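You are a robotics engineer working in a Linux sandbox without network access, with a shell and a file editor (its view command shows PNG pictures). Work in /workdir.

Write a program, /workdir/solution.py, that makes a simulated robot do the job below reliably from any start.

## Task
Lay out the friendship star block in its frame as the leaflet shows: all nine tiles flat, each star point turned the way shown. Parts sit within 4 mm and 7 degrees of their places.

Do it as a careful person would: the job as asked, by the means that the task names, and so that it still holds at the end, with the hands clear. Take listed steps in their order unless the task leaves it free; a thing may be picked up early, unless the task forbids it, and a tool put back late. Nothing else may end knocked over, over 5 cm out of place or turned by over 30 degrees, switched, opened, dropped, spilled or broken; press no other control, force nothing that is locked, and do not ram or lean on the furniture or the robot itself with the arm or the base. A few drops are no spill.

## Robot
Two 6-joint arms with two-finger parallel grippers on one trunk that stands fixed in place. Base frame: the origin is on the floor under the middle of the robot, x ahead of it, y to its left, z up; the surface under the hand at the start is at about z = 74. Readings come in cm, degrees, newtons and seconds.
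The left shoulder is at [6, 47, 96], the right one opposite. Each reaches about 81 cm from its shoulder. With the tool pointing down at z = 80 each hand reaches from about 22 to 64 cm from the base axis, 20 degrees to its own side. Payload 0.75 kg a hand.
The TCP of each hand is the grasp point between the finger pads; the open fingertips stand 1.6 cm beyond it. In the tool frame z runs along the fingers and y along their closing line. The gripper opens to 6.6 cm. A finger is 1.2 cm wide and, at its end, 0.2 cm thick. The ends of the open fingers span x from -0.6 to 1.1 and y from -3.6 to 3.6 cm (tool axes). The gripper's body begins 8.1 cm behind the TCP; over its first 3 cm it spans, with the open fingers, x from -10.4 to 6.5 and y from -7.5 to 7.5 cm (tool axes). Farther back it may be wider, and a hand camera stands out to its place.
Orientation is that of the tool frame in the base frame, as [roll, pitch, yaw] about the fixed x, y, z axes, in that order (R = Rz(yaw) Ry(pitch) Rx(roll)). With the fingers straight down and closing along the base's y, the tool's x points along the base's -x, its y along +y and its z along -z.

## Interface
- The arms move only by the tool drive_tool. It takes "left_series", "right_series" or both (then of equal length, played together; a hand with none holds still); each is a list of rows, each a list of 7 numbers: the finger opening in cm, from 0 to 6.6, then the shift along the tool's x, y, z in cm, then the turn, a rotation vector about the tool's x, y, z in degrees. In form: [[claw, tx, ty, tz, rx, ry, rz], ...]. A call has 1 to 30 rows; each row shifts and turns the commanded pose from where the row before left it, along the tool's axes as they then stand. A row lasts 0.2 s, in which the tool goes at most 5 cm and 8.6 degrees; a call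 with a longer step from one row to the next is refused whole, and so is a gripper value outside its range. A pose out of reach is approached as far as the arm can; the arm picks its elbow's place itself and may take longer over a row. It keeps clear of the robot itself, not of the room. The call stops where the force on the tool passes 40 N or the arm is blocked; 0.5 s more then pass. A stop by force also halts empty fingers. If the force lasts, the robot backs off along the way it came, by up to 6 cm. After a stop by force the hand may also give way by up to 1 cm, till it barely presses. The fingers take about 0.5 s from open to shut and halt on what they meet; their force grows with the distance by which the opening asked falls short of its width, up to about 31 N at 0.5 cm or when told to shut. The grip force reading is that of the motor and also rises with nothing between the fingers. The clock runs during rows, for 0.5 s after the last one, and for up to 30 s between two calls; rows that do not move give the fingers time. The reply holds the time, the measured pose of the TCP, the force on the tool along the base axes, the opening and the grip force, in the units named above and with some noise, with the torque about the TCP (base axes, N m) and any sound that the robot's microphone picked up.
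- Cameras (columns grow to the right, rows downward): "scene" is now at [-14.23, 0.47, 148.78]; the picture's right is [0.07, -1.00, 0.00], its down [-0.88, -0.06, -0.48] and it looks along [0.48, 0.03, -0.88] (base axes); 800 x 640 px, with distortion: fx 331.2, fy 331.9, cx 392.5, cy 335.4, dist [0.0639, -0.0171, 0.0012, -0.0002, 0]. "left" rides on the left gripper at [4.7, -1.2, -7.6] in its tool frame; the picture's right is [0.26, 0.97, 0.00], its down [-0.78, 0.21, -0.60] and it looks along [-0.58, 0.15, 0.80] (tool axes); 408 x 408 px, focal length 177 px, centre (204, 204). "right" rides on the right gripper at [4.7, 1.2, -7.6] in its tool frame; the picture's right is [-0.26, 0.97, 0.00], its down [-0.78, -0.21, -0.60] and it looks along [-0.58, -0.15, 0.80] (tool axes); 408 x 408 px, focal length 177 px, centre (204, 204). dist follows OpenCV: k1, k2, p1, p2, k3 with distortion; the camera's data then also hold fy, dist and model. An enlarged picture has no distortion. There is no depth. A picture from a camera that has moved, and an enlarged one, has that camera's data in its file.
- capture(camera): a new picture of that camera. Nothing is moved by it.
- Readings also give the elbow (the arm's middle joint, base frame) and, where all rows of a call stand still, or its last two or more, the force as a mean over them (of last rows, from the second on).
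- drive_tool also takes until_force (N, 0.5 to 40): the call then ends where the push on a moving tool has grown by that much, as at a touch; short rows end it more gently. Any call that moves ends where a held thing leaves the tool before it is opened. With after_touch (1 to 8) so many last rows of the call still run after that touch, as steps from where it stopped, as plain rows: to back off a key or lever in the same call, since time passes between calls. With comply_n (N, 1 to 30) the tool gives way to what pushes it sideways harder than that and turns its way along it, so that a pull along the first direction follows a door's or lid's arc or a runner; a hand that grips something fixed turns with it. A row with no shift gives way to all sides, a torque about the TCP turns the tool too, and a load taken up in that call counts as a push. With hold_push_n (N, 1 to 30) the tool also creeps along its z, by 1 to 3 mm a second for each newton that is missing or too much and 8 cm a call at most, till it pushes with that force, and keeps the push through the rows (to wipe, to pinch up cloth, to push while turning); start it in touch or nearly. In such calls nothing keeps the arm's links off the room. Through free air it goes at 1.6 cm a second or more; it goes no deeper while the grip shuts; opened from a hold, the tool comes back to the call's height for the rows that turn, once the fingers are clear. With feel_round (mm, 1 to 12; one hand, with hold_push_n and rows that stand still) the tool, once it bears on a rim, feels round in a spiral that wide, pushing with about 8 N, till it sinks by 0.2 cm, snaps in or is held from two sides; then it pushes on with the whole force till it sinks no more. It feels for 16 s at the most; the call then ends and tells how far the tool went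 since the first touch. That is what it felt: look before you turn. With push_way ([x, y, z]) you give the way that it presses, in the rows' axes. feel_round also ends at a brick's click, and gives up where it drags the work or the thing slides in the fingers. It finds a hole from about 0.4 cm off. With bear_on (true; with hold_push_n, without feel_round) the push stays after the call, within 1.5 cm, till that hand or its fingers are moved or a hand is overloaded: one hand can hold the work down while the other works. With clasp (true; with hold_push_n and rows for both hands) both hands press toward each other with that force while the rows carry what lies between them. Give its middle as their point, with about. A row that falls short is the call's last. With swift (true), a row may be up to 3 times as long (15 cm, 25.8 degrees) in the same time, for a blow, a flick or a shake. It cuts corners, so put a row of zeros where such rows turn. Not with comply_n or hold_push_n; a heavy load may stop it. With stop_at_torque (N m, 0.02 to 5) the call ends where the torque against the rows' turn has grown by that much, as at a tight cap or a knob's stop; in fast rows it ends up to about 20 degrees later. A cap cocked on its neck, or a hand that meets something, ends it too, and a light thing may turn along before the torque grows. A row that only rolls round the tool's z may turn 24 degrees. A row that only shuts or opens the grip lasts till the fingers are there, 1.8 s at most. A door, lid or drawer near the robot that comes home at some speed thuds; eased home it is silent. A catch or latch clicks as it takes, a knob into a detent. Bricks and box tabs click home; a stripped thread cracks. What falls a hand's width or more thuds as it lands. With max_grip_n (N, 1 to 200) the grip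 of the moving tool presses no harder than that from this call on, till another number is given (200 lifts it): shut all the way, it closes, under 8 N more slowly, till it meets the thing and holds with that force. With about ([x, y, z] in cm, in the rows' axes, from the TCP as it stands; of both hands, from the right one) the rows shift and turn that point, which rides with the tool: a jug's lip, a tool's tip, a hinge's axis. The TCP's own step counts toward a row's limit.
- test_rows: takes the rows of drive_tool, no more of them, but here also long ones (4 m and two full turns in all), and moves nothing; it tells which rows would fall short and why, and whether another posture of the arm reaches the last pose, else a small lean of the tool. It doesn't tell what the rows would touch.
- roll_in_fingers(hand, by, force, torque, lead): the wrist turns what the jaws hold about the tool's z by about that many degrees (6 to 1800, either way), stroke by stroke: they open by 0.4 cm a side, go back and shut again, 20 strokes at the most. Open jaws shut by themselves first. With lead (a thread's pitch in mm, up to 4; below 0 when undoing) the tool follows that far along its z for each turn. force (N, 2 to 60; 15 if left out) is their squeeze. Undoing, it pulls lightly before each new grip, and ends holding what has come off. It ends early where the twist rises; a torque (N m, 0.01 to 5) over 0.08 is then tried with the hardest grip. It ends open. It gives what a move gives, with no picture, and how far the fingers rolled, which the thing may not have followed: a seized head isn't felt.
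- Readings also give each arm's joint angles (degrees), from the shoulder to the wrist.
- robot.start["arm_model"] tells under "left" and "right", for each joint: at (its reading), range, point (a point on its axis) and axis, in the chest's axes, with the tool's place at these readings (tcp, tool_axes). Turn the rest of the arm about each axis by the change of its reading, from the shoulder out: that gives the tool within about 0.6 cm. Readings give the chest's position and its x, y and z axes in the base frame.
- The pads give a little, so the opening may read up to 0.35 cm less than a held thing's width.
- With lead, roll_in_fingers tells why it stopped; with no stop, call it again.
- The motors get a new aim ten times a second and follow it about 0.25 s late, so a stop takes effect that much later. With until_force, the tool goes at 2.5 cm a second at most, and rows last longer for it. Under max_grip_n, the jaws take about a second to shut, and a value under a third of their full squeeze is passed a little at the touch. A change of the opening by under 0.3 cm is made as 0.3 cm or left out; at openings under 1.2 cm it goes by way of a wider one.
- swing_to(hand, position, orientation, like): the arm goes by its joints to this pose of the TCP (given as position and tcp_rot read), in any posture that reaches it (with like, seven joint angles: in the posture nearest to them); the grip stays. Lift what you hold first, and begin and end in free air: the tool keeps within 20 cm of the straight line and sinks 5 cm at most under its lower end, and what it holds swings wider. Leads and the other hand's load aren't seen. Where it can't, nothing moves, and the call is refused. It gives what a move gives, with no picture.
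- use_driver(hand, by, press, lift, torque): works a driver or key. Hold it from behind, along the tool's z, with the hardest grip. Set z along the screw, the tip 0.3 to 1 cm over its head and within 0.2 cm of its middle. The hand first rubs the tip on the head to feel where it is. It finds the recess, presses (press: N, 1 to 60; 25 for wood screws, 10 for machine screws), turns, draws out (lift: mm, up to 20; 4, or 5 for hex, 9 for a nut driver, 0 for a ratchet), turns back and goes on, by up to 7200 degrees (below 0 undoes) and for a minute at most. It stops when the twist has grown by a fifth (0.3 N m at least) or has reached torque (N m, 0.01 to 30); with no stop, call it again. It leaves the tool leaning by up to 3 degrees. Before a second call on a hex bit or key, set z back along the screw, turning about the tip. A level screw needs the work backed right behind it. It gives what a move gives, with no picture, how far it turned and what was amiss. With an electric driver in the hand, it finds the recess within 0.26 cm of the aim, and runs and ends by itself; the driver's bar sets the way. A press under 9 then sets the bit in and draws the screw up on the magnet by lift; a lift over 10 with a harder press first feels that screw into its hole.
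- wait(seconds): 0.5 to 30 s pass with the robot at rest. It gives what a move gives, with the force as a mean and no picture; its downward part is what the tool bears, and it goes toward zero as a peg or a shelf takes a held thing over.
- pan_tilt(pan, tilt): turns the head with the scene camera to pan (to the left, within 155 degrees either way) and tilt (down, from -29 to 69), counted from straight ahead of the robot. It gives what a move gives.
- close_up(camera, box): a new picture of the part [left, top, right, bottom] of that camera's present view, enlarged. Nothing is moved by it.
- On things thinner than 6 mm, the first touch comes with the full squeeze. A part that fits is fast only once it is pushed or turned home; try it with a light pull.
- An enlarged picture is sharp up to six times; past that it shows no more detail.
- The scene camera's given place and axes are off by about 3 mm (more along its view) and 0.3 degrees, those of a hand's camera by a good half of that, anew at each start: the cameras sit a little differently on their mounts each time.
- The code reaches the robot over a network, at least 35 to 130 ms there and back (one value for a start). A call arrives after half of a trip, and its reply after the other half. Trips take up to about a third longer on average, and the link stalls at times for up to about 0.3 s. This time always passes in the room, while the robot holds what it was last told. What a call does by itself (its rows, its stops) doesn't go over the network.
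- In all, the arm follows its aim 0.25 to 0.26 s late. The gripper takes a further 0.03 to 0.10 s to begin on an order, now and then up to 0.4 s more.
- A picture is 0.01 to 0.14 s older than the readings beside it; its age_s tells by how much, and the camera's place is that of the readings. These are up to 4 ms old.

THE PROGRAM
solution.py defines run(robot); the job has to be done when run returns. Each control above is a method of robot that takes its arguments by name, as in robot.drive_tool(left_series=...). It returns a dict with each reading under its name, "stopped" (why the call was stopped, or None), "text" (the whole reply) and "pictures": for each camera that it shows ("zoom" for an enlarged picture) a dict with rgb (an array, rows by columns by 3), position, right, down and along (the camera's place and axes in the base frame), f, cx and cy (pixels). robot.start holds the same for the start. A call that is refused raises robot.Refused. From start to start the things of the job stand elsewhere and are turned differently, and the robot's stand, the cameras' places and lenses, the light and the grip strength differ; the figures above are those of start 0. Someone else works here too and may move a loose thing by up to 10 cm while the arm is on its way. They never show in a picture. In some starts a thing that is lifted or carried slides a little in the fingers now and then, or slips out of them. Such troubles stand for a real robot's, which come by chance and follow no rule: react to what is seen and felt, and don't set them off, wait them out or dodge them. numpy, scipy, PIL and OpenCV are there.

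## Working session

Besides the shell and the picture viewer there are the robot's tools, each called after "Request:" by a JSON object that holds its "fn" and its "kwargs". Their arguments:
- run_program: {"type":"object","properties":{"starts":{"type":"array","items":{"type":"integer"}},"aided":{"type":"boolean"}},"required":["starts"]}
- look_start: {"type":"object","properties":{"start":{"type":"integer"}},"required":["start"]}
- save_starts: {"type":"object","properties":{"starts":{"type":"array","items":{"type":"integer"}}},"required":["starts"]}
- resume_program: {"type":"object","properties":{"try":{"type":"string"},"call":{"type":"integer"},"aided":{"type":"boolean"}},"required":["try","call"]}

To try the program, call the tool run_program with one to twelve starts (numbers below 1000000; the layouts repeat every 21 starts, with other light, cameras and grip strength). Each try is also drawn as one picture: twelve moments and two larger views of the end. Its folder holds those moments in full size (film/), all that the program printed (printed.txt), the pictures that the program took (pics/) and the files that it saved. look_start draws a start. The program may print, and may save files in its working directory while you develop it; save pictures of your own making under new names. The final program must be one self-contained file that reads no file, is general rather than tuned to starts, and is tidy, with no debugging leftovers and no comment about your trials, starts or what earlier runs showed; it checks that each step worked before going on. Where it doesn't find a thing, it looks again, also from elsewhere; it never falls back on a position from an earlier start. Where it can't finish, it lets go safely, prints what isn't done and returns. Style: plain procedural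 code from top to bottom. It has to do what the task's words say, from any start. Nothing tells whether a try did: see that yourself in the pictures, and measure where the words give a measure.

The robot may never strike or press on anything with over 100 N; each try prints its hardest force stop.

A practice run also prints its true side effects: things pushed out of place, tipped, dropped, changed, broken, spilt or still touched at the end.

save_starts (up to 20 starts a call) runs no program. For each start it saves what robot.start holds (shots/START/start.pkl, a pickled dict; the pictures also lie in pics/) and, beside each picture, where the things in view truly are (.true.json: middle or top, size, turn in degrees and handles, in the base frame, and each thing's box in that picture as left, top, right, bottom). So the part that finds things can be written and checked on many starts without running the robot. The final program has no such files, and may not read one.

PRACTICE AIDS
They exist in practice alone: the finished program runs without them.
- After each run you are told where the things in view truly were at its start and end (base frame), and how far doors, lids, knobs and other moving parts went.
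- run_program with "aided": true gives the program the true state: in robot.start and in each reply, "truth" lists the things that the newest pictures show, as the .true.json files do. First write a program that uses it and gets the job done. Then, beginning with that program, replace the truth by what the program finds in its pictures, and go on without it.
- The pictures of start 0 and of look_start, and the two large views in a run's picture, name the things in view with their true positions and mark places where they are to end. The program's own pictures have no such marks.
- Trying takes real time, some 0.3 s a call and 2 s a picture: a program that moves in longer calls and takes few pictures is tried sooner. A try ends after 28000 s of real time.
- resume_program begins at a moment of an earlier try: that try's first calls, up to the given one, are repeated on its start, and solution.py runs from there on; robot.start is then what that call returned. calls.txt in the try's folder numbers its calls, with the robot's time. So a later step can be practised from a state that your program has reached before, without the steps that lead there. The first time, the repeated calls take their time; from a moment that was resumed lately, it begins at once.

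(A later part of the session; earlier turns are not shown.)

Request:
{"fn": "run_program", "kwargs": {"starts": [3003,3004,3005,3006,3007,3008,3009,3010,3011,3012,3022,3023], "aided": true}}

```text
start 3003: the program ran to its end; ended at 624 s after 406 calls; force stops 0; side effects: none; picture: runs/025_start3003/film.png
truly, at the start (base frame, cm): block frame middle [56.2, -2.5, 74.8], turned -88.0 degrees; corner tile middle [58.8, 20.0, 74.8], turned 31.0 degrees; star point tile middle [32.1, -33.2, 74.8], turned -131.0 degrees; corner tile middle [54.4, -22.3, 74.8], turned 53.0 degrees; star point tile middle [33.3, 0.5, 74.8], turned -167.0 degrees; centre tile middle [67.3, 28.6, 74.8], turned -65.0 degrees; star point tile middle [46.4, -31.8, 74.8], turned 19.0 degrees; corner tile middle [38.0, -14.7, 74.8], turned -99.0 degrees; star point tile middle [47.0, 24.7, 74.8], turned -121.0 degrees; corner tile middle [35.2, 32.2, 74.8], turned 87.0 degrees
truly, at the end (base frame, cm): block frame middle [55.5, -1.7, 74.8], turned -88.0 degrees; corner tile middle [50.1, 3.0, 75.6], turned -88.0 degrees; star point tile middle [55.1, 3.2, 75.6], turned 2.0 degrees; corner tile middle [60.7, -6.7, 75.6], turned 2.0 degrees; star point tile middle [60.5, -1.7, 75.6], turned -88.0 degrees; centre tile middle [55.4, -1.9, 75.6], turned -178.0 degrees; star point tile middle [55.6, -6.9, 75.6], turned -178.0 degrees; corner tile middle [60.2, 3.4, 75.6], turned -178.0 degrees; star point tile middle [50.4, -2.1, 75.6], turned 92.0 degrees; corner tile middle [50.5, -7.1, 75.6], turned 2.0 degrees
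Trouble: a move was stopped: stopped in row 1 (right hand): the held thing left the tool; the commanded pose is now the measured one
Trouble: a move was stopped: stopped in row 2 (right hand): the held thing left the tool; the commanded pose is now the measured one
The block is laid: all nine tiles lie flat in the frame as the leaflet shows.
END laid 9

start 3004: the program ran to its end; ended at 559 s after 372 calls; force stops 0; side effects: none; picture: runs/025_start3004/film.png
truly, at the start (base frame, cm): block frame middle [45.8, -5.2, 74.8], turned 78.0 degrees; corner tile middle [65.2, 10.9, 74.8], turned -113.0 degrees; star point tile middle [46.1, -28.5, 74.8], turned 47.0 degrees; corner tile middle [41.4, -37.4, 74.8], turned 74.0 degrees; star point tile middle [70.5, 23.9, 74.8], turned -18.0 degrees; centre tile middle [62.6, -14.3, 74.8], turned 88.0 degrees; star point tile middle [58.0, -29.3, 74.8], turned -106.0 degrees; corner tile middle [60.3, -37.0, 74.8], turned -99.0 degrees; star point tile middle [61.3, 23.1, 74.8], turned 89.0 degrees; corner tile middle [39.3, 28.0, 74.8], turned 97.0 degrees
truly, at the end (base frame, cm): block frame middle [43.1, -4.8, 74.8], turned 79.0 degrees; corner tile middle [37.3, -9.0, 75.6], turned 169.0 degrees; star point tile middle [42.3, -9.9, 75.6], turned 169.0 degrees; corner tile middle [49.2, -0.9, 75.6], turned 79.0 degrees; star point tile middle [38.2, -4.0, 75.6], turned 79.0 degrees; centre tile middle [43.2, -4.9, 75.6], turned 79.0 degrees; star point tile middle [48.2, -5.9, 75.6], turned -101.0 degrees; corner tile middle [47.3, -10.9, 75.6], turned -101.0 degrees; star point tile middle [44.1, 0.1, 75.6], turned -10.0 degrees; corner tile middle [39.0, 1.0, 75.6],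 turned -11.0 degrees
The block is laid: all nine tiles lie flat in the frame as the leaflet shows.
END laid 9

start 3005: the program ran to its end; ended at 533 s after 371 calls; force stops 0; side effects: none; picture: runs/025_start3005/film.png
truly, at the start (base frame, cm): block frame middle [46.9, -9.8, 74.8], turned 95.0 degrees; corner tile middle [53.9, 31.2, 74.8], turned 13.0 degrees; star point tile middle [64.1, -11.1, 74.8], turned 154.0 degrees; corner tile middle [60.7, -30.6, 74.8], turned -145.0 degrees; star point tile middle [64.0, 16.4, 74.8], turned 47.0 degrees; centre tile middle [54.8, 7.7, 74.8], turned -82.0 degrees; star point tile middle [48.1, -29.1, 74.8], turned 93.0 degrees; corner tile middle [44.8, -41.6, 74.8], turned 26.0 degrees; star point tile middle [34.9, 18.3, 74.8], turned 14.0 degrees; corner tile middle [44.0, 32.3, 74.8], turned -70.0 degrees
truly, at the end (base frame, cm): block frame middle [47.0, -9.5, 74.8], turned 96.0 degrees; corner tile middle [41.3, -5.0, 75.6], turned -84.0 degrees; star point tile middle [52.1, -9.1, 75.6], turned -84.0 degrees; corner tile middle [52.6, -14.2, 75.6], turned -174.0 degrees; star point tile middle [42.0, -10.1, 75.6], turned 96.0 degrees; centre tile middle [47.1, -9.6, 75.6], turned -174.0 degrees; star point tile middle [47.5, -14.7, 75.6], turned -174.0 degrees; corner tile middle [51.5, -4.0, 75.6], turned 7.0 degrees; star point tile middle [46.5, -4.5, 75.6], turned 7.0 degrees; corner tile middle [42.5, -15.1, 75.6], turned -174.0 degrees
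Trouble: the fingers missed the corner
The block is laid: all nine tiles lie flat in the frame as the leaflet shows.
END laid 9

start 3006: the program ran to its end; ended at 556 s after 371 calls; force stops 0; side effects: none; picture: runs/025_start3006/film.png
truly, at the start (base frame, cm): block frame middle [47.8, -4.5, 74.8], turned -89.0 degrees; corner tile middle [49.0, 14.6, 74.8], turned 80.0 degrees; star point tile middle [37.3, -25.0, 74.8], turned -168.0 degrees; corner tile middle [34.3, -36.0, 74.8], turned -66.0 degrees; star point tile middle [55.5, 23.1, 74.8], turned -4.0 degrees; centre tile middle [28.7, 25.3, 74.8], turned 99.0 degrees; star point tile middle [53.0, -33.9, 74.8], turned -1.0 degrees; corner tile middle [60.7, -28.0, 74.8], turned 48.0 degrees; star point tile middle [39.4, 21.6, 74.8], turned 0.0 degrees; corner tile middle [65.1, 27.9, 74.8], turned -19.0 degrees
truly, at the end (base frame, cm): block frame middle [47.7, -3.4, 74.8], turned -87.0 degrees; corner tile middle [42.9, -8.8, 75.6], turned 3.0 degrees; star point tile middle [47.9, -8.6, 75.6], turned -177.0 degrees; corner tile middle [52.4, 1.9, 75.6], turned -86.0 degrees; star point tile middle [42.6, -3.8, 75.6], turned 93.0 degrees; centre tile middle [47.7, -3.5, 75.6], turned 3.0 degrees; star point tile middle [52.8, -3.2, 75.6], turned -87.0 degrees; corner tile middle [53.0, -8.3, 75.6], turned 3.0 degrees; star point tile middle [47.3, 1.6, 75.6], turned 4.0 degrees; corner tile middle [42.2, 1.3, 75.6], turned -87.0 degrees
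The block is laid: all nine tiles lie flat in the frame as the leaflet shows.
END laid 9

start 3007: the program ran to its end; ended at 716 s after 484 calls; force stops 0; side effects: none; picture: runs/025_start3007/film.png
truly, at the start (base frame, cm): block frame middle [55.8, -2.2, 74.8], turned 177.0 degrees; corner tile middle [48.6, 14.9, 74.8], turned 169.0 degrees; star point tile middle [37.8, -24.5, 74.8], turned -165.0 degrees; corner tile middle [54.5, -22.0, 74.8], turned -176.0 degrees; star point tile middle [57.9, 27.4, 74.8], turned 99.0 degrees; centre tile middle [60.9, 15.6, 74.8], turned 97.0 degrees; star point tile middle [60.3, -43.3, 74.8], turned 123.0 degrees; corner tile middle [55.4, -31.5, 74.8], turned -121.0 degrees; star point tile middle [36.9, 27.3, 74.8], turned -167.0 degrees; corner tile middle [44.9, 26.1, 74.8], turned 5.0 degrees
truly, at the end (base frame, cm): block frame middle [54.9, -1.3, 74.8], turned 178.0 degrees; corner tile middle [49.7, -6.3, 75.6], turned 88.0 degrees; star point tile middle [54.8, -6.5, 75.6], turned 178.0 degrees; corner tile middle [60.0, 3.6, 75.6], turned 179.0 degrees; star point tile middle [49.8, -1.3, 75.6], turned 88.0 degrees; centre tile middle [54.9, -1.4, 75.6], turned -2.0 degrees; star point tile middle [60.0, -1.5, 75.6], turned -91.0 degrees; corner tile middle [59.9, -6.6, 75.6], turned 178.0 degrees; star point tile middle [54.9, 3.7, 75.6], turned -2.0 degrees; corner tile middle [49.9, 3.8, 75.6], turned -92.0 degrees
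Trouble: the corner is not where it was seen
Trouble: a move was stopped: stopped in row 1 (right hand): the held thing left the tool; the commanded pose is now the measured one
Trouble: a move was stopped: stopped in row 3 (right hand): the held thing left the tool; the commanded pose is now the measured one
Trouble: a move was stopped: stopped in row 12 (right hand): the held thing left the tool; the commanded pose is now the measured one
Trouble: a move was stopped: stopped in row 8 (right hand): the held thing left the tool; the commanded pose is now the measured one
Trouble: a move was stopped: stopped in row 5 (right hand): the held thing left the tool; the commanded pose is now the measured one
Trouble: a move was stopped: stopped in row 3 (right hand): the held thing left the tool; the commanded pose is now the measured one
The block is laid: all nine tiles lie flat in the frame as the leaflet shows.
END laid 9

start 3008: the program ran to its end; ended at 526 s after 363 calls; force stops 0; side effects: none; picture: runs/025_start3008/film.png
truly, at the start (base frame, cm): block frame middle [56.0, 1.1, 74.8], turned -97.0 degrees; corner tile middle [57.0, 33.3, 74.8], turned 173.0 degrees; star point tile middle [55.2, -17.0, 74.8], turned 159.0 degrees; corner tile middle [58.8, -28.2, 74.8], turned 157.0 degrees; star point tile middle [53.4, 24.1, 74.8], turned 128.0 degrees; centre tile middle [39.4, 25.7, 74.8], turned -113.0 degrees; star point tile middle [44.6, -25.4, 74.8], turned 96.0 degrees; corner tile middle [68.1, -22.3, 74.8], turned 1.0 degrees; star point tile middle [68.7, 30.6, 74.8], turned -20.0 degrees; corner tile middle [35.8, 37.6, 74.8], turned 144.0 degrees
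truly, at the end (base frame, cm): block frame middle [53.5, 1.5, 74.8], turned -99.0 degrees; corner tile middle [59.2, 5.9, 75.6], turned 171.0 degrees; star point tile middle [52.5, -3.4, 75.6], turned 170.0 degrees; corner tile middle [49.2, 7.5, 75.6], turned -99.0 degrees; star point tile middle [54.2, 6.7, 75.6], turned -9.0 degrees; centre tile middle [53.4, 1.7, 75.6], turned -99.0 degrees; star point tile middle [48.4, 2.5, 75.6], turned 81.0 degrees; corner tile middle [47.5, -2.5, 75.6], turned 81.0 degrees; star point tile middle [58.5, 0.8, 75.6], turned -99.0 degrees; corner tile middle [57.5, -4.2, 75.6], turned 170.0 degrees
The block is laid: all nine tiles lie flat in the frame as the leaflet shows.
END laid 9

start 3009: the program ran to its end; ended at 665 s after 426 calls; force stops 0; side effects: none; picture: runs/025_start3009/film.png
truly, at the start (base frame, cm): block frame middle [59.3, -6.3, 74.8], turned 89.0 degrees; corner tile middle [67.1, 26.8, 74.8], turned 132.0 degrees; star point tile middle [36.6, 1.9, 74.8], turned -29.0 degrees; corner tile middle [39.2, -12.9, 74.8], turned 117.0 degrees; star point tile middle [58.6, 12.7, 74.8], turned 15.0 degrees; centre tile middle [39.5, 13.1, 74.8], turned 116.0 degrees; star point tile middle [41.7, -23.7, 74.8], turned 13.0 degrees; corner tile middle [50.5, -41.4, 74.8], turned -141.0 degrees; star point tile middle [39.5, 22.4, 74.8], turned -77.0 degrees; corner tile middle [53.7, 23.6, 74.8], turned -22.0 degrees
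truly, at the end (base frame, cm): block frame middle [59.1, -5.2, 74.8], turned 91.0 degrees; corner tile middle [53.7, -0.3, 75.6], turned 1.0 degrees; star point tile middle [64.1, -5.2, 75.6], turned -89.0 degrees; corner tile middle [63.9, -0.1, 75.6], turned 91.0 degrees; star point tile middle [58.8, -0.2, 75.6], turned 1.0 degrees; centre tile middle [59.0, -5.3, 75.6], turned 1.0 degrees; star point tile middle [59.1, -10.4, 75.6], turned -179.0 degrees; corner tile middle [64.2, -10.2, 75.6], turned -179.0 degrees; star point tile middle [54.0, -5.4, 75.6], turned 91.0 degrees; corner tile middle [54.0, -10.5, 75.6], turned -89.0 degrees
Trouble: a move was stopped: stopped in row 6 (right hand): the held thing left the tool; the commanded pose is now the measured one
The block is laid: all nine tiles lie flat in the frame as the leaflet shows.
END laid 9

start 3010: the program ran to its end; ended at 593 s after 392 calls; force stops 0; side effects: none; picture: runs/025_start3010/film.png
truly, at the start (base frame, cm): block frame middle [35.7, -7.1, 74.8], turned 89.0 degrees; corner tile middle [30.7, 22.3, 74.8], turned -119.0 degrees; star point tile middle [63.1, 6.5, 74.8], turned 130.0 degrees; corner tile middle [72.2, -34.4, 74.8], turned 95.0 degrees; star point tile middle [52.7, -17.8, 74.8], turned 43.0 degrees; centre tile middle [61.9, -11.0, 74.8], turned 121.0 degrees; star point tile middle [31.2, -25.8, 74.8], turned -103.0 degrees; corner tile middle [53.5, -27.3, 74.8], turned -142.0 degrees; star point tile middle [45.3, 24.6, 74.8], turned -147.0 degrees; corner tile middle [54.5, 10.3, 74.8], turned -110.0 degrees
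truly, at the end (base frame, cm): block frame middle [37.1, -7.3, 74.8], turned 90.0 degrees; corner tile middle [32.1, -12.5, 75.6], turned -180.0 degrees; star point tile middle [32.1, -7.4, 75.6], turned 90.0 degrees; corner tile middle [42.3, -12.5, 75.6], turned 90.0 degrees; star point tile middle [42.3, -7.4, 75.6], turned -90.0 degrees; centre tile middle [37.2, -7.4, 75.6], turned 90.0 degrees; star point tile middle [37.2, -12.5, 75.6], turned -180.0 degrees; corner tile middle [42.3, -2.3, 75.6], turned -180.0 degrees; star point tile middle [37.1, -2.3, 75.6], turned 1.0 degrees; corner tile middle [32.0, -2.4, 75.6], turned 90.0 degrees
Trouble: the point is not where it was seen
Trouble: a move was stopped: stopped in row 7 (right hand): the held thing left the tool; the commanded pose is now the measured one
The block is laid: all nine tiles lie flat in the frame as the leaflet shows.
END laid 9

start 3011: the program ran to its end; ended at 605 s after 416 calls; force stops 0; side effects: none; picture: runs/025_start3011/film.png
truly, at the start (base frame, cm): block frame middle [40.9, -6.8, 74.8], turned -12.0 degrees; corner tile middle [62.7, 24.7, 74.8], turned 117.0 degrees; star point tile middle [66.3, -39.5, 74.8], turned -89.0 degrees; corner tile middle [55.5, -34.4, 74.8], turned 167.0 degrees; star point tile middle [27.1, 9.8, 74.8], turned 89.0 degrees; centre tile middle [42.2, 12.4, 74.8], turned -91.0 degrees; star point tile middle [27.0, -29.7, 74.8], turned 103.0 degrees; corner tile middle [58.5, -23.0, 74.8], turned 80.0 degrees; star point tile middle [49.1, 23.0, 74.8], turned 12.0 degrees; corner tile middle [59.9, 9.6, 74.8], turned -26.0 degrees
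truly, at the end (base frame, cm): block frame middle [41.4, -6.8, 74.8], turned -8.0 degrees; corner tile middle [37.1, -1.1, 75.6], turned -7.0 degrees; star point tile middle [46.5, -7.7, 75.6], turned -98.0 degrees; corner tile middle [47.3, -2.6, 75.6], turned 172.0 degrees; star point tile middle [42.2, -1.9, 75.6], turned -8.0 degrees; centre tile middle [41.5, -6.9, 75.6], turned 172.0 degrees; star point tile middle [40.8, -12.0, 75.6], turned 172.0 degrees; corner tile middle [45.8, -12.7, 75.6], turned 82.0 degrees; star point tile middle [36.5, -6.2, 75.6], turned 82.0 degrees; corner tile middle [35.7, -11.2, 75.6], turned -98.0 degrees
Trouble: a move was stopped: stopped in row 3 (left hand): the held thing left the tool; the commanded pose is now the measured one
Trouble: the hand does not come down where it should
Trouble: a move was stopped: stopped in row 2 (right hand): the held thing left the tool; the commanded pose is now the measured one
The block is laid: all nine tiles lie flat in the frame as the leaflet shows.
END laid 9

start 3012: the program ran to its end; ended at 681 s after 427 calls; force stops 0; side effects: none; picture: runs/025_start3012/film.png
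truly, at the start (base frame, cm): block frame middle [43.3, -1.6, 74.8], turned -178.0 degrees; corner tile middle [53.1, 25.2, 74.8], turned 78.0 degrees; star point tile middle [33.1, -20.8, 74.8], turned -157.0 degrees; corner tile middle [67.1, -29.1, 74.8], turned 180.0 degrees; star point tile middle [70.5, 23.0, 74.8], turned -56.0 degrees; centre tile middle [60.1, 10.3, 74.8], turned -109.0 degrees; star point tile middle [44.2, -34.3, 74.8], turned 91.0 degrees; corner tile middle [58.2, -18.7, 74.8], turned -152.0 degrees; star point tile middle [36.6, 19.1, 74.8], turned -109.0 degrees; corner tile middle [61.7, -1.0, 74.8], turned -139.0 degrees
truly, at the end (base frame, cm): block frame middle [42.9, -1.8, 74.8], turned -176.0 degrees; corner tile middle [37.4, 2.8, 75.6], turned 4.0 degrees; star point tile middle [43.4, -6.9, 75.6], turned -176.0 degrees; corner tile middle [47.7, 3.6, 75.6], turned -175.0 degrees; star point tile middle [37.9, -2.3, 75.6], turned 94.0 degrees; centre tile middle [43.0, -1.9, 75.6], turned -176.0 degrees; star point tile middle [48.1, -1.5, 75.6], turned -86.0 degrees; corner tile middle [38.3, -7.3, 75.6], turned -176.0 degrees; star point tile middle [42.6, 3.2, 75.6], turned 5.0 degrees; corner tile middle [48.5, -6.6, 75.6], turned -176.0 degrees
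Trouble: a move was stopped: stopped in row 19 (right hand): the held thing left the tool; the commanded pose is now the measured one
The block is laid: all nine tiles lie flat in the frame as the leaflet shows.
END laid 9

start 3022: the program ran to its end; ended at 623 s after 405 calls; force stops 0; side effects: none; picture: runs/025_start3022/film.png
truly, at the start (base frame, cm): block frame middle [50.4, -13.1, 74.8], turned -91.0 degrees; corner tile middle [33.6, 2.6, 74.8], turned -1.0 degrees; star point tile middle [48.6, -30.5, 74.8], turned 31.0 degrees; corner tile middle [66.9, -44.6, 74.8], turned 80.0 degrees; star point tile middle [44.4, 6.7, 74.8], turned -121.0 degrees; centre tile middle [66.8, 15.9, 74.8], turned -39.0 degrees; star point tile middle [58.8, -34.3, 74.8], turned 62.0 degrees; corner tile middle [45.2, -51.0, 74.8], turned 84.0 degrees; star point tile middle [55.5, 24.5, 74.8], turned 20.0 degrees; corner tile middle [64.2, 7.3, 74.8], turned -121.0 degrees
truly, at the end (base frame, cm): block frame middle [50.3, -12.1, 74.8], turned -93.0 degrees; corner tile middle [55.2, -17.5, 75.6], turned -93.0 degrees; star point tile middle [50.1, -17.3, 75.6], turned 177.0 degrees; corner tile middle [55.6, -7.3, 75.6], turned 88.0 degrees; star point tile middle [50.5, -7.1, 75.6], turned -1.0 degrees; centre tile middle [50.4, -12.2, 75.6], turned 177.0 degrees; star point tile middle [55.5, -12.4, 75.6], turned -93.0 degrees; corner tile middle [45.1, -17.1, 75.6], turned 87.0 degrees; star point tile middle [45.3, -12.0, 75.6], turned 87.0 degrees; corner tile middle [45.4, -6.9, 75.6], turned 178.0 degrees
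Trouble: a move was stopped: stopped in row 30 (right hand): the held thing left the tool; the commanded pose is now the measured one
Trouble: a move was stopped: stopped in row 5 (right hand): the held thing left the tool; the commanded pose is now the measured one
The block is laid: all nine tiles lie flat in the frame as the leaflet shows.
END laid 9

start 3023: the program ran to its end; ended at 631 s after 415 calls; force stops 0; side effects: none; picture: runs/025_start3023/film.png
truly, at the start (base frame, cm): block frame middle [56.2, -1.5, 74.8], turned 108.0 degrees; corner tile middle [40.2, 18.9, 74.8], turned -33.0 degrees; star point tile middle [39.5, -19.9, 74.8], turned 55.0 degrees; corner tile middle [50.7, -22.7, 74.8], turned -29.0 degrees; star point tile middle [38.5, 32.0, 74.8], turned 109.0 degrees; centre tile middle [32.8, -8.1, 74.8], turned -14.0 degrees; star point tile middle [55.1, -32.1, 74.8], turned 61.0 degrees; corner tile middle [60.8, -22.9, 74.8], turned -140.0 degrees; star point tile middle [52.2, 24.2, 74.8], turned 68.0 degrees; corner tile middle [63.6, 19.9, 74.8], turned 98.0 degrees
truly, at the end (base frame, cm): block frame middle [55.6, 0.7, 74.8], turned 107.0 degrees; corner tile middle [52.1, -5.7, 75.6], turned -73.0 degrees; star point tile middle [57.0, -4.3, 75.6], turned -163.0 degrees; corner tile middle [58.9, 7.2, 75.6], turned -73.0 degrees; star point tile middle [50.7, -0.9, 75.6], turned 107.0 degrees; centre tile middle [55.6, 0.6, 75.6], turned -73.0 degrees; star point tile middle [60.4, 2.2, 75.6], turned -73.0 degrees; corner tile middle [61.9, -2.8, 75.6], turned -163.0 degrees; star point tile middle [54.0, 5.7, 75.6], turned 17.0 degrees; corner tile middle [49.2, 4.0, 75.6], turned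 17.0 degrees
The block is laid: all nine tiles lie flat in the frame as the leaflet shows.
END laid 9
```

```bash
cd /workdir && ls && wc -l solution.py dev/p*.py && cat runs/025_start3007/printed.txt | head -60 && cat runs/025_start3007/log.txt | head -150
```

```text
build.sh
dev
dev_bak6
final.sh
pics
runs
shots
solution.py
start0
tmp
v.png
  1265 solution.py
   261 dev/p1_arm.py
   252 dev/p2_see.py
   698 dev/p3_job.py
   601 dev/p3_job.v4.py
    12 dev/plot.py
  3089 total
Trouble: the corner is not where it was seen
Trouble: a move was stopped: stopped in row 1 (right hand): the held thing left the tool; the commanded pose is now the measured one
Trouble: a move was stopped: stopped in row 3 (right hand): the held thing left the tool; the commanded pose is now the measured one
Trouble: a move was stopped: stopped in row 12 (right hand): the held thing left the tool; the commanded pose is now the measured one
Trouble: a move was stopped: stopped in row 8 (right hand): the held thing left the tool; the commanded pose is now the measured one
Trouble: a move was stopped: stopped in row 5 (right hand): the held thing left the tool; the commanded pose is now the measured one
Trouble: a move was stopped: stopped in row 3 (right hand): the held thing left the tool; the commanded pose is now the measured one
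The block is laid: all nine tiles lie flat in the frame as the leaflet shows.
END laid 9
calibrated left [ 4.45 -1.35 -7.48] [1.   1.   0.94 1.  ] [-0.13 -0.03  0.09  0.06] 6.59
calibrated right [ 4.81  1.01 -7.45] [1. 1. 1. 1.] [ 0.04  0.01 -0.05 -0.01] 6.59
star {1: np.float64(0.9664038943294262), -1: np.float64(0.8619362228211105)}
survey [0. 0.] [56.01 -1.38] -2.9 9 
shift right corner [ 54.61 -21.22  75.6 ] to [ 45.  -33.   75.6] cost 0.1 True
   see corner 0 False [0.29 0.   0.11 0.11] [-0.45  0.78 -0.  ] 0.0 change [-0.22 -0.29 -0.15 -2.58 -0.24 -0.01]
   see corner -4 False [0.18 0.   0.17 0.06] [-0.52  0.67 -0.  ] -0.1 change [-0.2  -0.12 -0.08 -2.44 -0.39 -4.13]
   see corner 4 False [0.35 0.   0.33 0.  ] [-0.4   0.76 -0.  ] 0.1 change [-0.22 -0.13 -0.06 -2.39  0.02  4.25]
   see corner -8 False [0.33 0.   0.22 0.06] [-0.4   0.19 -0.  ] 0.2 change [-0.1  -0.09 -0.09 -0.85 -0.83 -7.59]
   see corner 8 False [0.25 0.   0.83 0.  ] [-0.28  0.81 -0.  ] 0.1 change [-0.22 -0.26 -0.1  -2.45  0.27  8.13]
   see corner -12 False [0.39 0.28 0.11 0.06] [-0.29  0.04 -0.  ] -0.0 change [ -0.04  -0.21  -0.15  -0.47  -0.79 -12.09]
   see corner 12 False [0.19 0.   0.61 0.  ] [-0.26  0.76 -0.  ] -0.3 change [-0.17 -0.18 -0.06 -2.68  0.32 11.25]
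   bias False [0. 0. 0. 0. 0. 0.] [0.46 0.61 0.59 2.36 2.37 2.37]
   see corner 0 False [0.   0.   0.17 0.11] [-0.54  0.87 -0.  ] -0.0 change [-0.23 -0.05 -0.03 -2.76 -0.01  0.16]
   see corner -4 False [0.   0.06 0.17 0.06] [-0.53  0.78 -0.  ] 0.1 change [-0.22 -0.04 -0.03 -2.45 -0.17 -3.65]
   see corner 4 False [0.   0.   0.28 0.06] [-0.49  0.8  -0.  ] -0.0 change [-0.21 -0.05 -0.03 -2.55  0.02  4.11]
   see corner -8 False [0.   0.17 0.11 0.11] [-0.53  0.87 -0.  ] 0.1 change [-0.24 -0.03 -0.02 -2.65 -0.06 -7.64]
   see corner 8 False [0.   0.   0.83 0.11] [-0.48  0.74 -0.  ] 0.1 change [-0.21 -0.1  -0.06 -2.23 -0.1   8.44]
   see corner -12 False [0.   0.11 0.06 0.17] [-0.47  0.82 -0.  ] -0.0 change [ -0.22  -0.09  -0.05  -2.58  -0.02 -11.87]
   see corner 12 False [0.   0.28 0.72 0.  ] [-0.4  0.4 -0. ] -0.2 change [-0.1  -0.08 -0.06 -1.8  -0.4  11.54]
   bias False [0. 0. 0. 0. 0. 0.] [0.44 0.59 0.57 2.24 2.25 2.25]
   see corner 0 False [0.11 0.   0.33 0.  ] [-0.29 -0.47 -0.  ] 0.1 change [ 0.05 -0.09 -0.13  0.93 -1.37  0.25]
   see corner -4 False [0.17 0.   0.28 0.  ] [-0.32 -0.47 -0.  ] 0.0 change [ 0.06 -0.14 -0.16  0.83 -1.5  -3.9 ]
   see corner 4 False [0.   0.33 0.17 0.  ] [-0.67  1.55  0.  ] -0.1 change [-0.36  0.2   0.12 -4.87  0.42  4.17]
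   see corner -8 False [0.11 0.06 0.11 0.11] [-0.15 -1.71  0.  ] -0.1 change [ 0.33 -0.11 -0.21  3.97 -2.47 -8.34]
   see corner 8 False [0.   0.22 0.22 0.  ] [-0.55  1.64  0.  ] -0.0 change [-0.37  0.23  0.16 -4.96  0.84  8.21]
   see corner -12 False [0.11 0.   0.17 0.  ] [-0.4  -0.41 -0.  ] 0.0 change [  0.04  -0.16  -0.18   0.66  -1.67 -11.89]
   see corner 12 False [0.   0.22 0.33 0.  ] [-0.41  1.5   0.  ] -0.0 change [-0.33  0.26  0.18 -4.44  1.09 12.13]
   bias False [0. 0. 0. 0. 0. 0.] [0.43 0.56 0.55 2.14 2.15 2.15]
   see corner 0 False [0.22 0.   0.22 0.  ] [-0.64  0.72 -0.  ] 0.1 change [-0.2  -0.11 -0.09 -2.1  -0.54  0.26]
   see corner -4 False [0.06 0.   0.17 0.  ] [-0.64  0.72 -0.  ] 0.0 change [-0.2  -0.12 -0.09 -2.15 -0.54 -3.94]
   see corner 4 False [0.06 0.   0.39 0.  ] [-0.55  0.81 -0.  ] 0.1 change [-0.21 -0.1  -0.07 -2.19 -0.23  4.2 ]
   see corner -8 False [0.06 0.   0.11 0.06] [-0.64  0.66 -0.  ] 0.0 change [-0.18 -0.15 -0.11 -2.05 -0.64 -8.  ]
   see corner 8 False [0.28 0.   0.89 0.  ] [-0.46  0.86 -0.  ] 0.1 change [-0.21 -0.2  -0.1  -2.25 -0.07  8.17]
   see corner -12 False [0.   0.   0.11 0.11] [-0.76  0.88 -0.  ] 0.0 change [ -0.24  -0.11  -0.1   -2.63  -0.59 -11.98]
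   see corner 12 False [0.33 0.   0.44 0.  ] [-0.48  0.86 -0.  ] -0.1 change [-0.19 -0.08 -0.04 -2.33 -0.01 11.77]
   bias False [0. 0. 0. 0. 0. 0.] [0.42 0.54 0.53 2.06 2.06 2.06]
Trouble: the corner is not where it was seen
survey [0. 0.] [56.01 -1.38] -2.9 9 
shift right corner [ 48.34 -20.24  75.6 ] to [ 45.  -33.   75.6] cost 0.1 True
   see corner 0 True [1. 1. 1. 1.] [-0.12 -0.39 -0.  ] 0.2 change [ 0.03 -0.04 -0.06  1.17  0.07  0.6 ]
   see corner -4 True [0.67 0.83 0.83 1.  ] [-0.02 -0.19 -0.  ] 0.9 change [-0.05 -0.06 -0.05  1.69 -0.24 -1.74]
   see corner 4 True [1.   1.   1.   0.72] [-0.04 -0.5   0.  ] -0.5 change [ 0.12  0.04 -0.02  0.6  -0.15  2.79]
   see corner -8 False [0.22 0.33 0.22 0.33] [ 0.1  -0.28  0.  ] 0.2 change [ 0.04 -0.   -0.02  1.12 -0.31 -7.38]
   see corner 8 True [1.   0.67 0.56 0.44] [ 0.08 -0.57  0.  ] -1.0 change [ 0.19  0.08  0.    0.04 -0.41  5.63]
   see corner -12 False [0.22 0.17 0.11 0.28] [ 0.23 -0.28 -0.  ] 0.1 change [  0.07  -0.09  -0.04   1.08   0.04 -11.79]
   see corner 12 False [0.39 0.17 0.11 0.22] [-0.   -0.37  0.  ] -0.2 change [ 0.08  0.06 -0.01  0.61 -0.49 11.49]
   bias True [ 0.03 -0.04 -0.06  1.17  0.07  0.6 ] [0.41 0.3  0.51 1.57 1.46 1.61]
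   lower 0 [ 0.14 -0.13  0.13] trim -0.03
      sank [ 0.05 -0.1  -0.  ]
   grip 4.98 [ 0.01 -0.12 -0.08]
   route [ 48.55 -20.56] [] [ 45. -33.]
survey [-0.06 -0.2 ] [55.95 -1.58] -2.9 9 
shift right point [ 37.88 -24.01  75.6 ] to [ 34.  -33.   75.6] cost 0.1 True
   see point 0 True [1. 1. 1. 1.] [-0.14 -0.16 -0.  ] 0.4 change [-0.03  0.01 -0.03  0.35  0.16  0.29]
   bias True [ 0.01 -0.03 -0.09  1.48  0.23  0.88] [0.39 0.29 0.5  1.32 1.17 1.38]
   lower 0 [0.02 0.05 0.2 ] trim -0.00
      sank [ 0.04  0.06 -0.  ]
   grip 4.98 [0.14 0.07 0.02]
   route [ 38.13 -24.02] [] [ 34. -33.]
survey [-0.13 -0.27] [55.88 -1.65] -2.9 9 
pull [55.88 -1.65 74.  ] [ 43. -15.  74.] [-9.19 -2.75  0.92]
   see frame 0 True [0.48 1.   1.   1.   1.   1.   0.76 1.  ] [-0.63  0.28  0.  ] -0.1 change [-0.26  0.05  0.03  1.4   0.03 -0.79]
   bias True [-0.25  0.02 -0.04  2.84  0.24  0.08] [0.34 0.28 0.55 0.15 0.43 0.9 ]
   lower 0 [0.18 0.04 0.15] trim -0.20
      sank [ 0.2   0.07 -0.01]
   grip 2.81 [ 0.07  0.15 -0.01]
survey [-0.45 -0.13] [ 43.24 -14.11] -1.5 9 
shift left centre [60.54 16.31 75.6 ] to [44.   6.  75.6] cost 1.1 True
   see centre 0 True [0.83 0.94 0.   0.83] [ 0.28 -0.45 -0.  ] -0.4 change [-0.11 -0.14 -0.01 -0.1   1.24  1.13]
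   see centre -4 False [0.39 0.78 0.44 0.56] [ 0.2  -0.43 -0.  ] -0.6 change [-0.13 -0.07  0.02 -0.38  1.07 -2.56]
   see centre 4 True [0.94 0.67 0.11 0.88] [ 0.33 -0.37 -0.  ] 0.3 change [-0.02 -0.06  0.03 -0.47  1.12  3.38]
   see centre -8 False [0.33 0.33 0.33 0.33] [ 0.18 -0.38 -0.  ] -0.1 change [-0.07 -0.07  0.02 -0.87  0.95 -7.83]
   see centre 8 True [1.   0.56 0.33 0.62] [ 0.18 -0.24  0.  ] 0.4 change [ 0.01  0.11  0.1  -0.71  1.1   6.86]
   see centre -12 False [0.17 0.22 0.22 0.56] [ 0.21 -0.37 -0.  ] -0.1 change [ -0.07  -0.04   0.03  -0.7    0.97 -11.82]
   see centre 12 False [0.61 0.28 0.22 0.33] [ 0.16 -0.21  0.  ] 0.3 change [-0.    0.19  0.14 -0.49  1.02 11.24]
   bias True [-0.11 -0.14 -0.01 -0.1   1.24  1.13] [0.42 0.32 0.53 1.57 1.53 1.59]
   see centre 0 True [1.   0.89 0.   1.  ] [-0.   -0.06  0.  ] 0.0 change [-0.02  0.    0.    0.16  0.06 -0.01]
   bias True [-0.12 -0.13 -0.    0.06  1.23  1.08] [0.39 0.29 0.51 1.32 1.2  1.27]
   lower 0 [0.07 0.04 0.17] trim 0.07
      sank [ 0.07 -0.01 -0.04]
   grip 5.0 [ 0.09 -0.02 -0.03]
   route [59.92 15.65] [] [44.  6.]
survey [-0.31 -0.39] [ 43.38 -14.37] -1.5 9 
lay [0 0] corner [ 55.27 -31.1   75.6 ] entry [-0.6 -0.6] False
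   see corner 0 True [0.89 1.   0.89 0.39] [ 0.02  0.4  -0.  ] -0.1 change [-0.06 -0.05 -0.03 -0.01  0.04 -0.07]
   bias True [-0.29 -0.03 -0.07  2.83  0.28  0.02] [0.36 0.29 0.54 0.22 0.47 0.83]
   lower 0 [ 0.08  0.05 -0.  ] trim -0.13
   grip 4.96 [ 0.21  0.08 -0.04]
   route [ 55.7  -30.41] [] [ 43.29 -17.62]
   held [1. 1. 0. 1. 0.] [ 0.45  0.   -0.6 ] [0.03 0.   0.1 ] [-0. -0. -0.] 4.96
   see frame 0 True [1.   1.   0.   0.87 0.   1.   0.9  1.  ] [-0.25  0.28 -0.  ] -0.0 change [-0.09 -0.01 -0.01  0.2   0.2  -0.1 ]
   bias True [-0.35 -0.05 -0.07  3.02  0.47 -0.06] [0.35 0.27 0.5  0.2  0.36 0.78]
Trouble: a move was stopped: stopped in row 1 (right hand): the held thing left the tool; the commanded pose is now the measured one
survey [-0.3  -0.19] [ 43.38 -14.18] -1.5 9 co f 4.88 -4.80 y0.4 t0.9
lay [0 1] point [ 60.16 -42.75  75.6 ] entry [-0.6  -1.04] True
   see point 0 True [0.94 1.   0.67 0.72] [0.05 0.07 0.  ] -0.1 change [-0.01  0.01  0.01 -0.1  -0.06 -0.13]
   see point -4 True [0.89 1.   0.67 0.83] [0.05 0.14 0.  ] 0.6 change [-0.1   0.04  0.02  0.26 -0.14 -2.38]
   see point 4 True [0.78 0.89 0.67 0.83] [ 0.03 -0.03 -0.  ] -0.6 change [ 0.07 -0.04 -0.02 -0.42  0.16  2.42]
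   see point -8 False [0.56 0.5  0.5  0.67] [-0.01  0.06  0.  ] 0.5 change [-0.07  0.05  0.03  0.04 -0.01 -6.68]
   see point 8 False [0.39 0.39 0.5  0.5 ] [ 0.04 -0.01  0.  ] -0.3 change [ 0.03  0.02  0.02 -0.15  0.2   7.19]
   see point -12 False [0.39 0.44 0.33 0.22] [-0.04  0.05 -0.  ] 0.2 change [ -0.03  -0.    -0.01  -0.1   -0.03 -11.49]
   see point 12 False [0.33 0.39 0.39 0.33] [ 0.05 -0.01  0.  ] -0.1 change [ 0.01  0.05  0.04 -0.04  0.17 11.81]
   bias True [-0.23  0.02 -0.03  2.42  0.16 -0.06] [0.44 0.3  0.52 1.59 1.47 1.55]
   lower 0 [-0.13  0.04  0.04] trim 0.10
   grip 4.96 [-0.11  0.05 -0.08]
   route [ 59.87 -42.79] [array([ 53., -33.]), array([ 41., -21.])] [ 43.41 -13.29]
   held [1.14 0.   1.   1.   1.  ] [ 0.32 -0.02 -0.7 ] [ 0.   -0.02  0.04] [ 0.01 -0.06 -0.  ] 4.96
   see frame 0 True [1.   1.   0.12 1.   0.   1.   1.   1.  ] [-0.39  0.02 -0.  ] 0.0 change [-0.13 -0.07 -0.1   0.76  0.6  -0.17]
   bias True [-0.32 -0.04 -0.12  3.04  0.74 -0.18] [0.41 0.26 0.49 0.35 0.33 1.01]
   lower 0 [-0.06 -0.17 -0.02] trim -0.03
   held [1.   0.11 0.89 1.   1.  ] [ 0.31 -0.03 -0.69] [-0.   -0.01  0.01] [-0.01 -0.29  0.01] 4.98
   see frame 0 True [1.   0.48 0.   1.   0.   1.   0.   1.  ] [-0.04  0.06  0.  ] 0.0 change [-0.02  0.03  0.    0.07 -0.02 -0.02]
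   bias True [-0.31 -0.02 -0.11  3.1   0.72 -0.18] [0.37 0.24 0.47 0.27 0.3  0.81]
   slid [-0.59 -0.06] height 0.69 depth 0.70 tilt [ 0.01 -0.2   0.16]
survey [-0.28 -0.16] [ 43.4  -14.16] -1.5 9 co f 4.85 -5.18 y0.5 t1.1 | po f 4.56 -0.03 y0.4 t0.7
lay [0 2] corner [ 44.7 -33.   75.6] entry [-0.6  -0.73] True
   see corner 0 True [1. 1. 1. 1.] [-0.2   0.01 -0.  ] -0.1 change [-0.01  0.01 -0.03 -0.    0.02 -0.03]
   bias True [-0.29 -0.02 -0.13  3.09  0.73 -0.19] [0.37 0.27 0.47 0.31 0.36 0.78]
   lower 0 [ 0.02 -0.13  0.21] trim 0.07
      sank [-0.06 -0.08 -0.04]
   grip 4.96 [-0.12 -0.07 -0.06]
   route [ 44.78 -32.92] [array([ 41., -15.])] [43.56 -8.51]
   held [1.   1.12 0.   1.   1.  ] [ 0.12 -0.03 -0.75] [-0.01 -0.03 -0.03] [ 0.02 -0.15 -0.02] 4.96
   see frame 0 True [1. 1. 0. 1. 0. 1. 1. 1.] [-0.46 -0.03  0.  ] 0.0 change [-0.07  0.02 -0.04 -0.04 -0.04 -0.04]
   bias True [-0.33 -0.   -0.16  3.04  0.68 -0.21] [0.36 0.25 0.48 0.27 0.27 0.69]
   lower 0 [-0.06 -0.03 -0.  ] trim 0.02
   held [1.   0.88 0.11 1.   1.  ] [ 0.13 -0.04 -0.76] [ 0.01 -0.01 -0.01] [ 0.01 -0.21 -0.  ] 4.96
   see frame 0 True [1.   0.96 0.   0.48 0.   0.9  0.   0.18] [-0.06  0.02  0.  ] 0.1 change [-0.01  0.03  0.01 -0.01  0.01  0.03]
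   bias True [-0.31  0.02 -0.14  3.02  0.68 -0.16] [0.33 0.24 0.47 0.25 0.29 0.63]
   slid [-0.67 -0.07] height 0.89 depth 0.75 tilt [ 0.3  -0.51  0.51]
survey [-0.38 -0.15] [ 43.3  -14.14] -1.6 9 co f 4.85 -5.20 y0.5 t1.4 | po f 4.57 -0.09 y0.6 t1.1 | co f 4.46 5.03 y0.4 t1.2
lay [1 0] point [ 33.94 -32.97  75.6 ] entry [-1.27 -0.6 ] False
   see point 0 True [1. 1. 1. 1.] [-0.02 -0.08 -0.  ] 0.2 change [-0.   -0.   -0.01  0.01  0.01  0.04]
   bias True [-0.29  0.01 -0.13  3.02  0.69 -0.11] [0.35 0.31 0.49 0.29 0.39 0.64]
   lower 0 [ 0.01 -0.06  0.23] trim -0.03
      sank [-0.03 -0.09  0.07]
   grip 4.96 [-0.08 -0.11 -0.03]
   route [ 34.18 -32.91] [] [ 42.1  -17.36]
   held [1.   0.12 1.   1.   0.  ] [ 0.18 -0.01 -0.73] [ 0.02 -0.01 -0.04] [ 0.  -0.2 -0. ] 4.96
   see frame 0 True [0.9  0.96 0.   0.89 0.   1.   1.   0.9 ] [-0.26  0.04 -0.  ] 0.0 change [-0.05 -0.01 -0.04  0.15 -0.   -0.04]
   bias True [-0.31 -0.   -0.16  3.16  0.68 -0.13] [0.34 0.27 0.48 0.22 0.33 0.61]
   lower 0 [ 0.03 -0.1   0.1 ] trim 0.05
   held [1. 1. 1. 1. 0.] [ 0.17 -0.03 -0.73] [-0.01 -0.02  0.01] [ 0.01 -0.2   0.  ] 4.96
   see frame 0 True [1.   0.   0.   0.81 0.   0.   0.   0.96] [0.07 0.02 0.  ] 0.1 change [-0.    0.01  0.    0.03 -0.03  0.02]
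   bias True [-0.29 -0.   -0.15  3.18  0.64 -0.1 ] [0.32 0.25 0.46 0.25 0.35 0.58]
   slid [-0.15 -0.49] height 0.13 depth 0.73 tilt [ 0.16 -0.15  0.11]
survey [-0.39 -0.19] [ 43.33 -14.19] -1.5 9 co f 5.22 -5.16 y-0.3 t1.5 | po f 5.09 0.02 y1.3 t1.0 | co f 4.49 5.12 y1.6 t1.3 | po f 0.01 -4.74 y0.2 t0.4
shift left centre [43.78  6.88 75.6 ] to [30.   4.  75.6] cost 0.2 True
   see centre 0 True [0.94 0.67 1.   1.  ] [-0.06 -0.18 -0.  ] -0.4 change [-0.07 -0.04  0.01  0.34  0.79  0.89]
```

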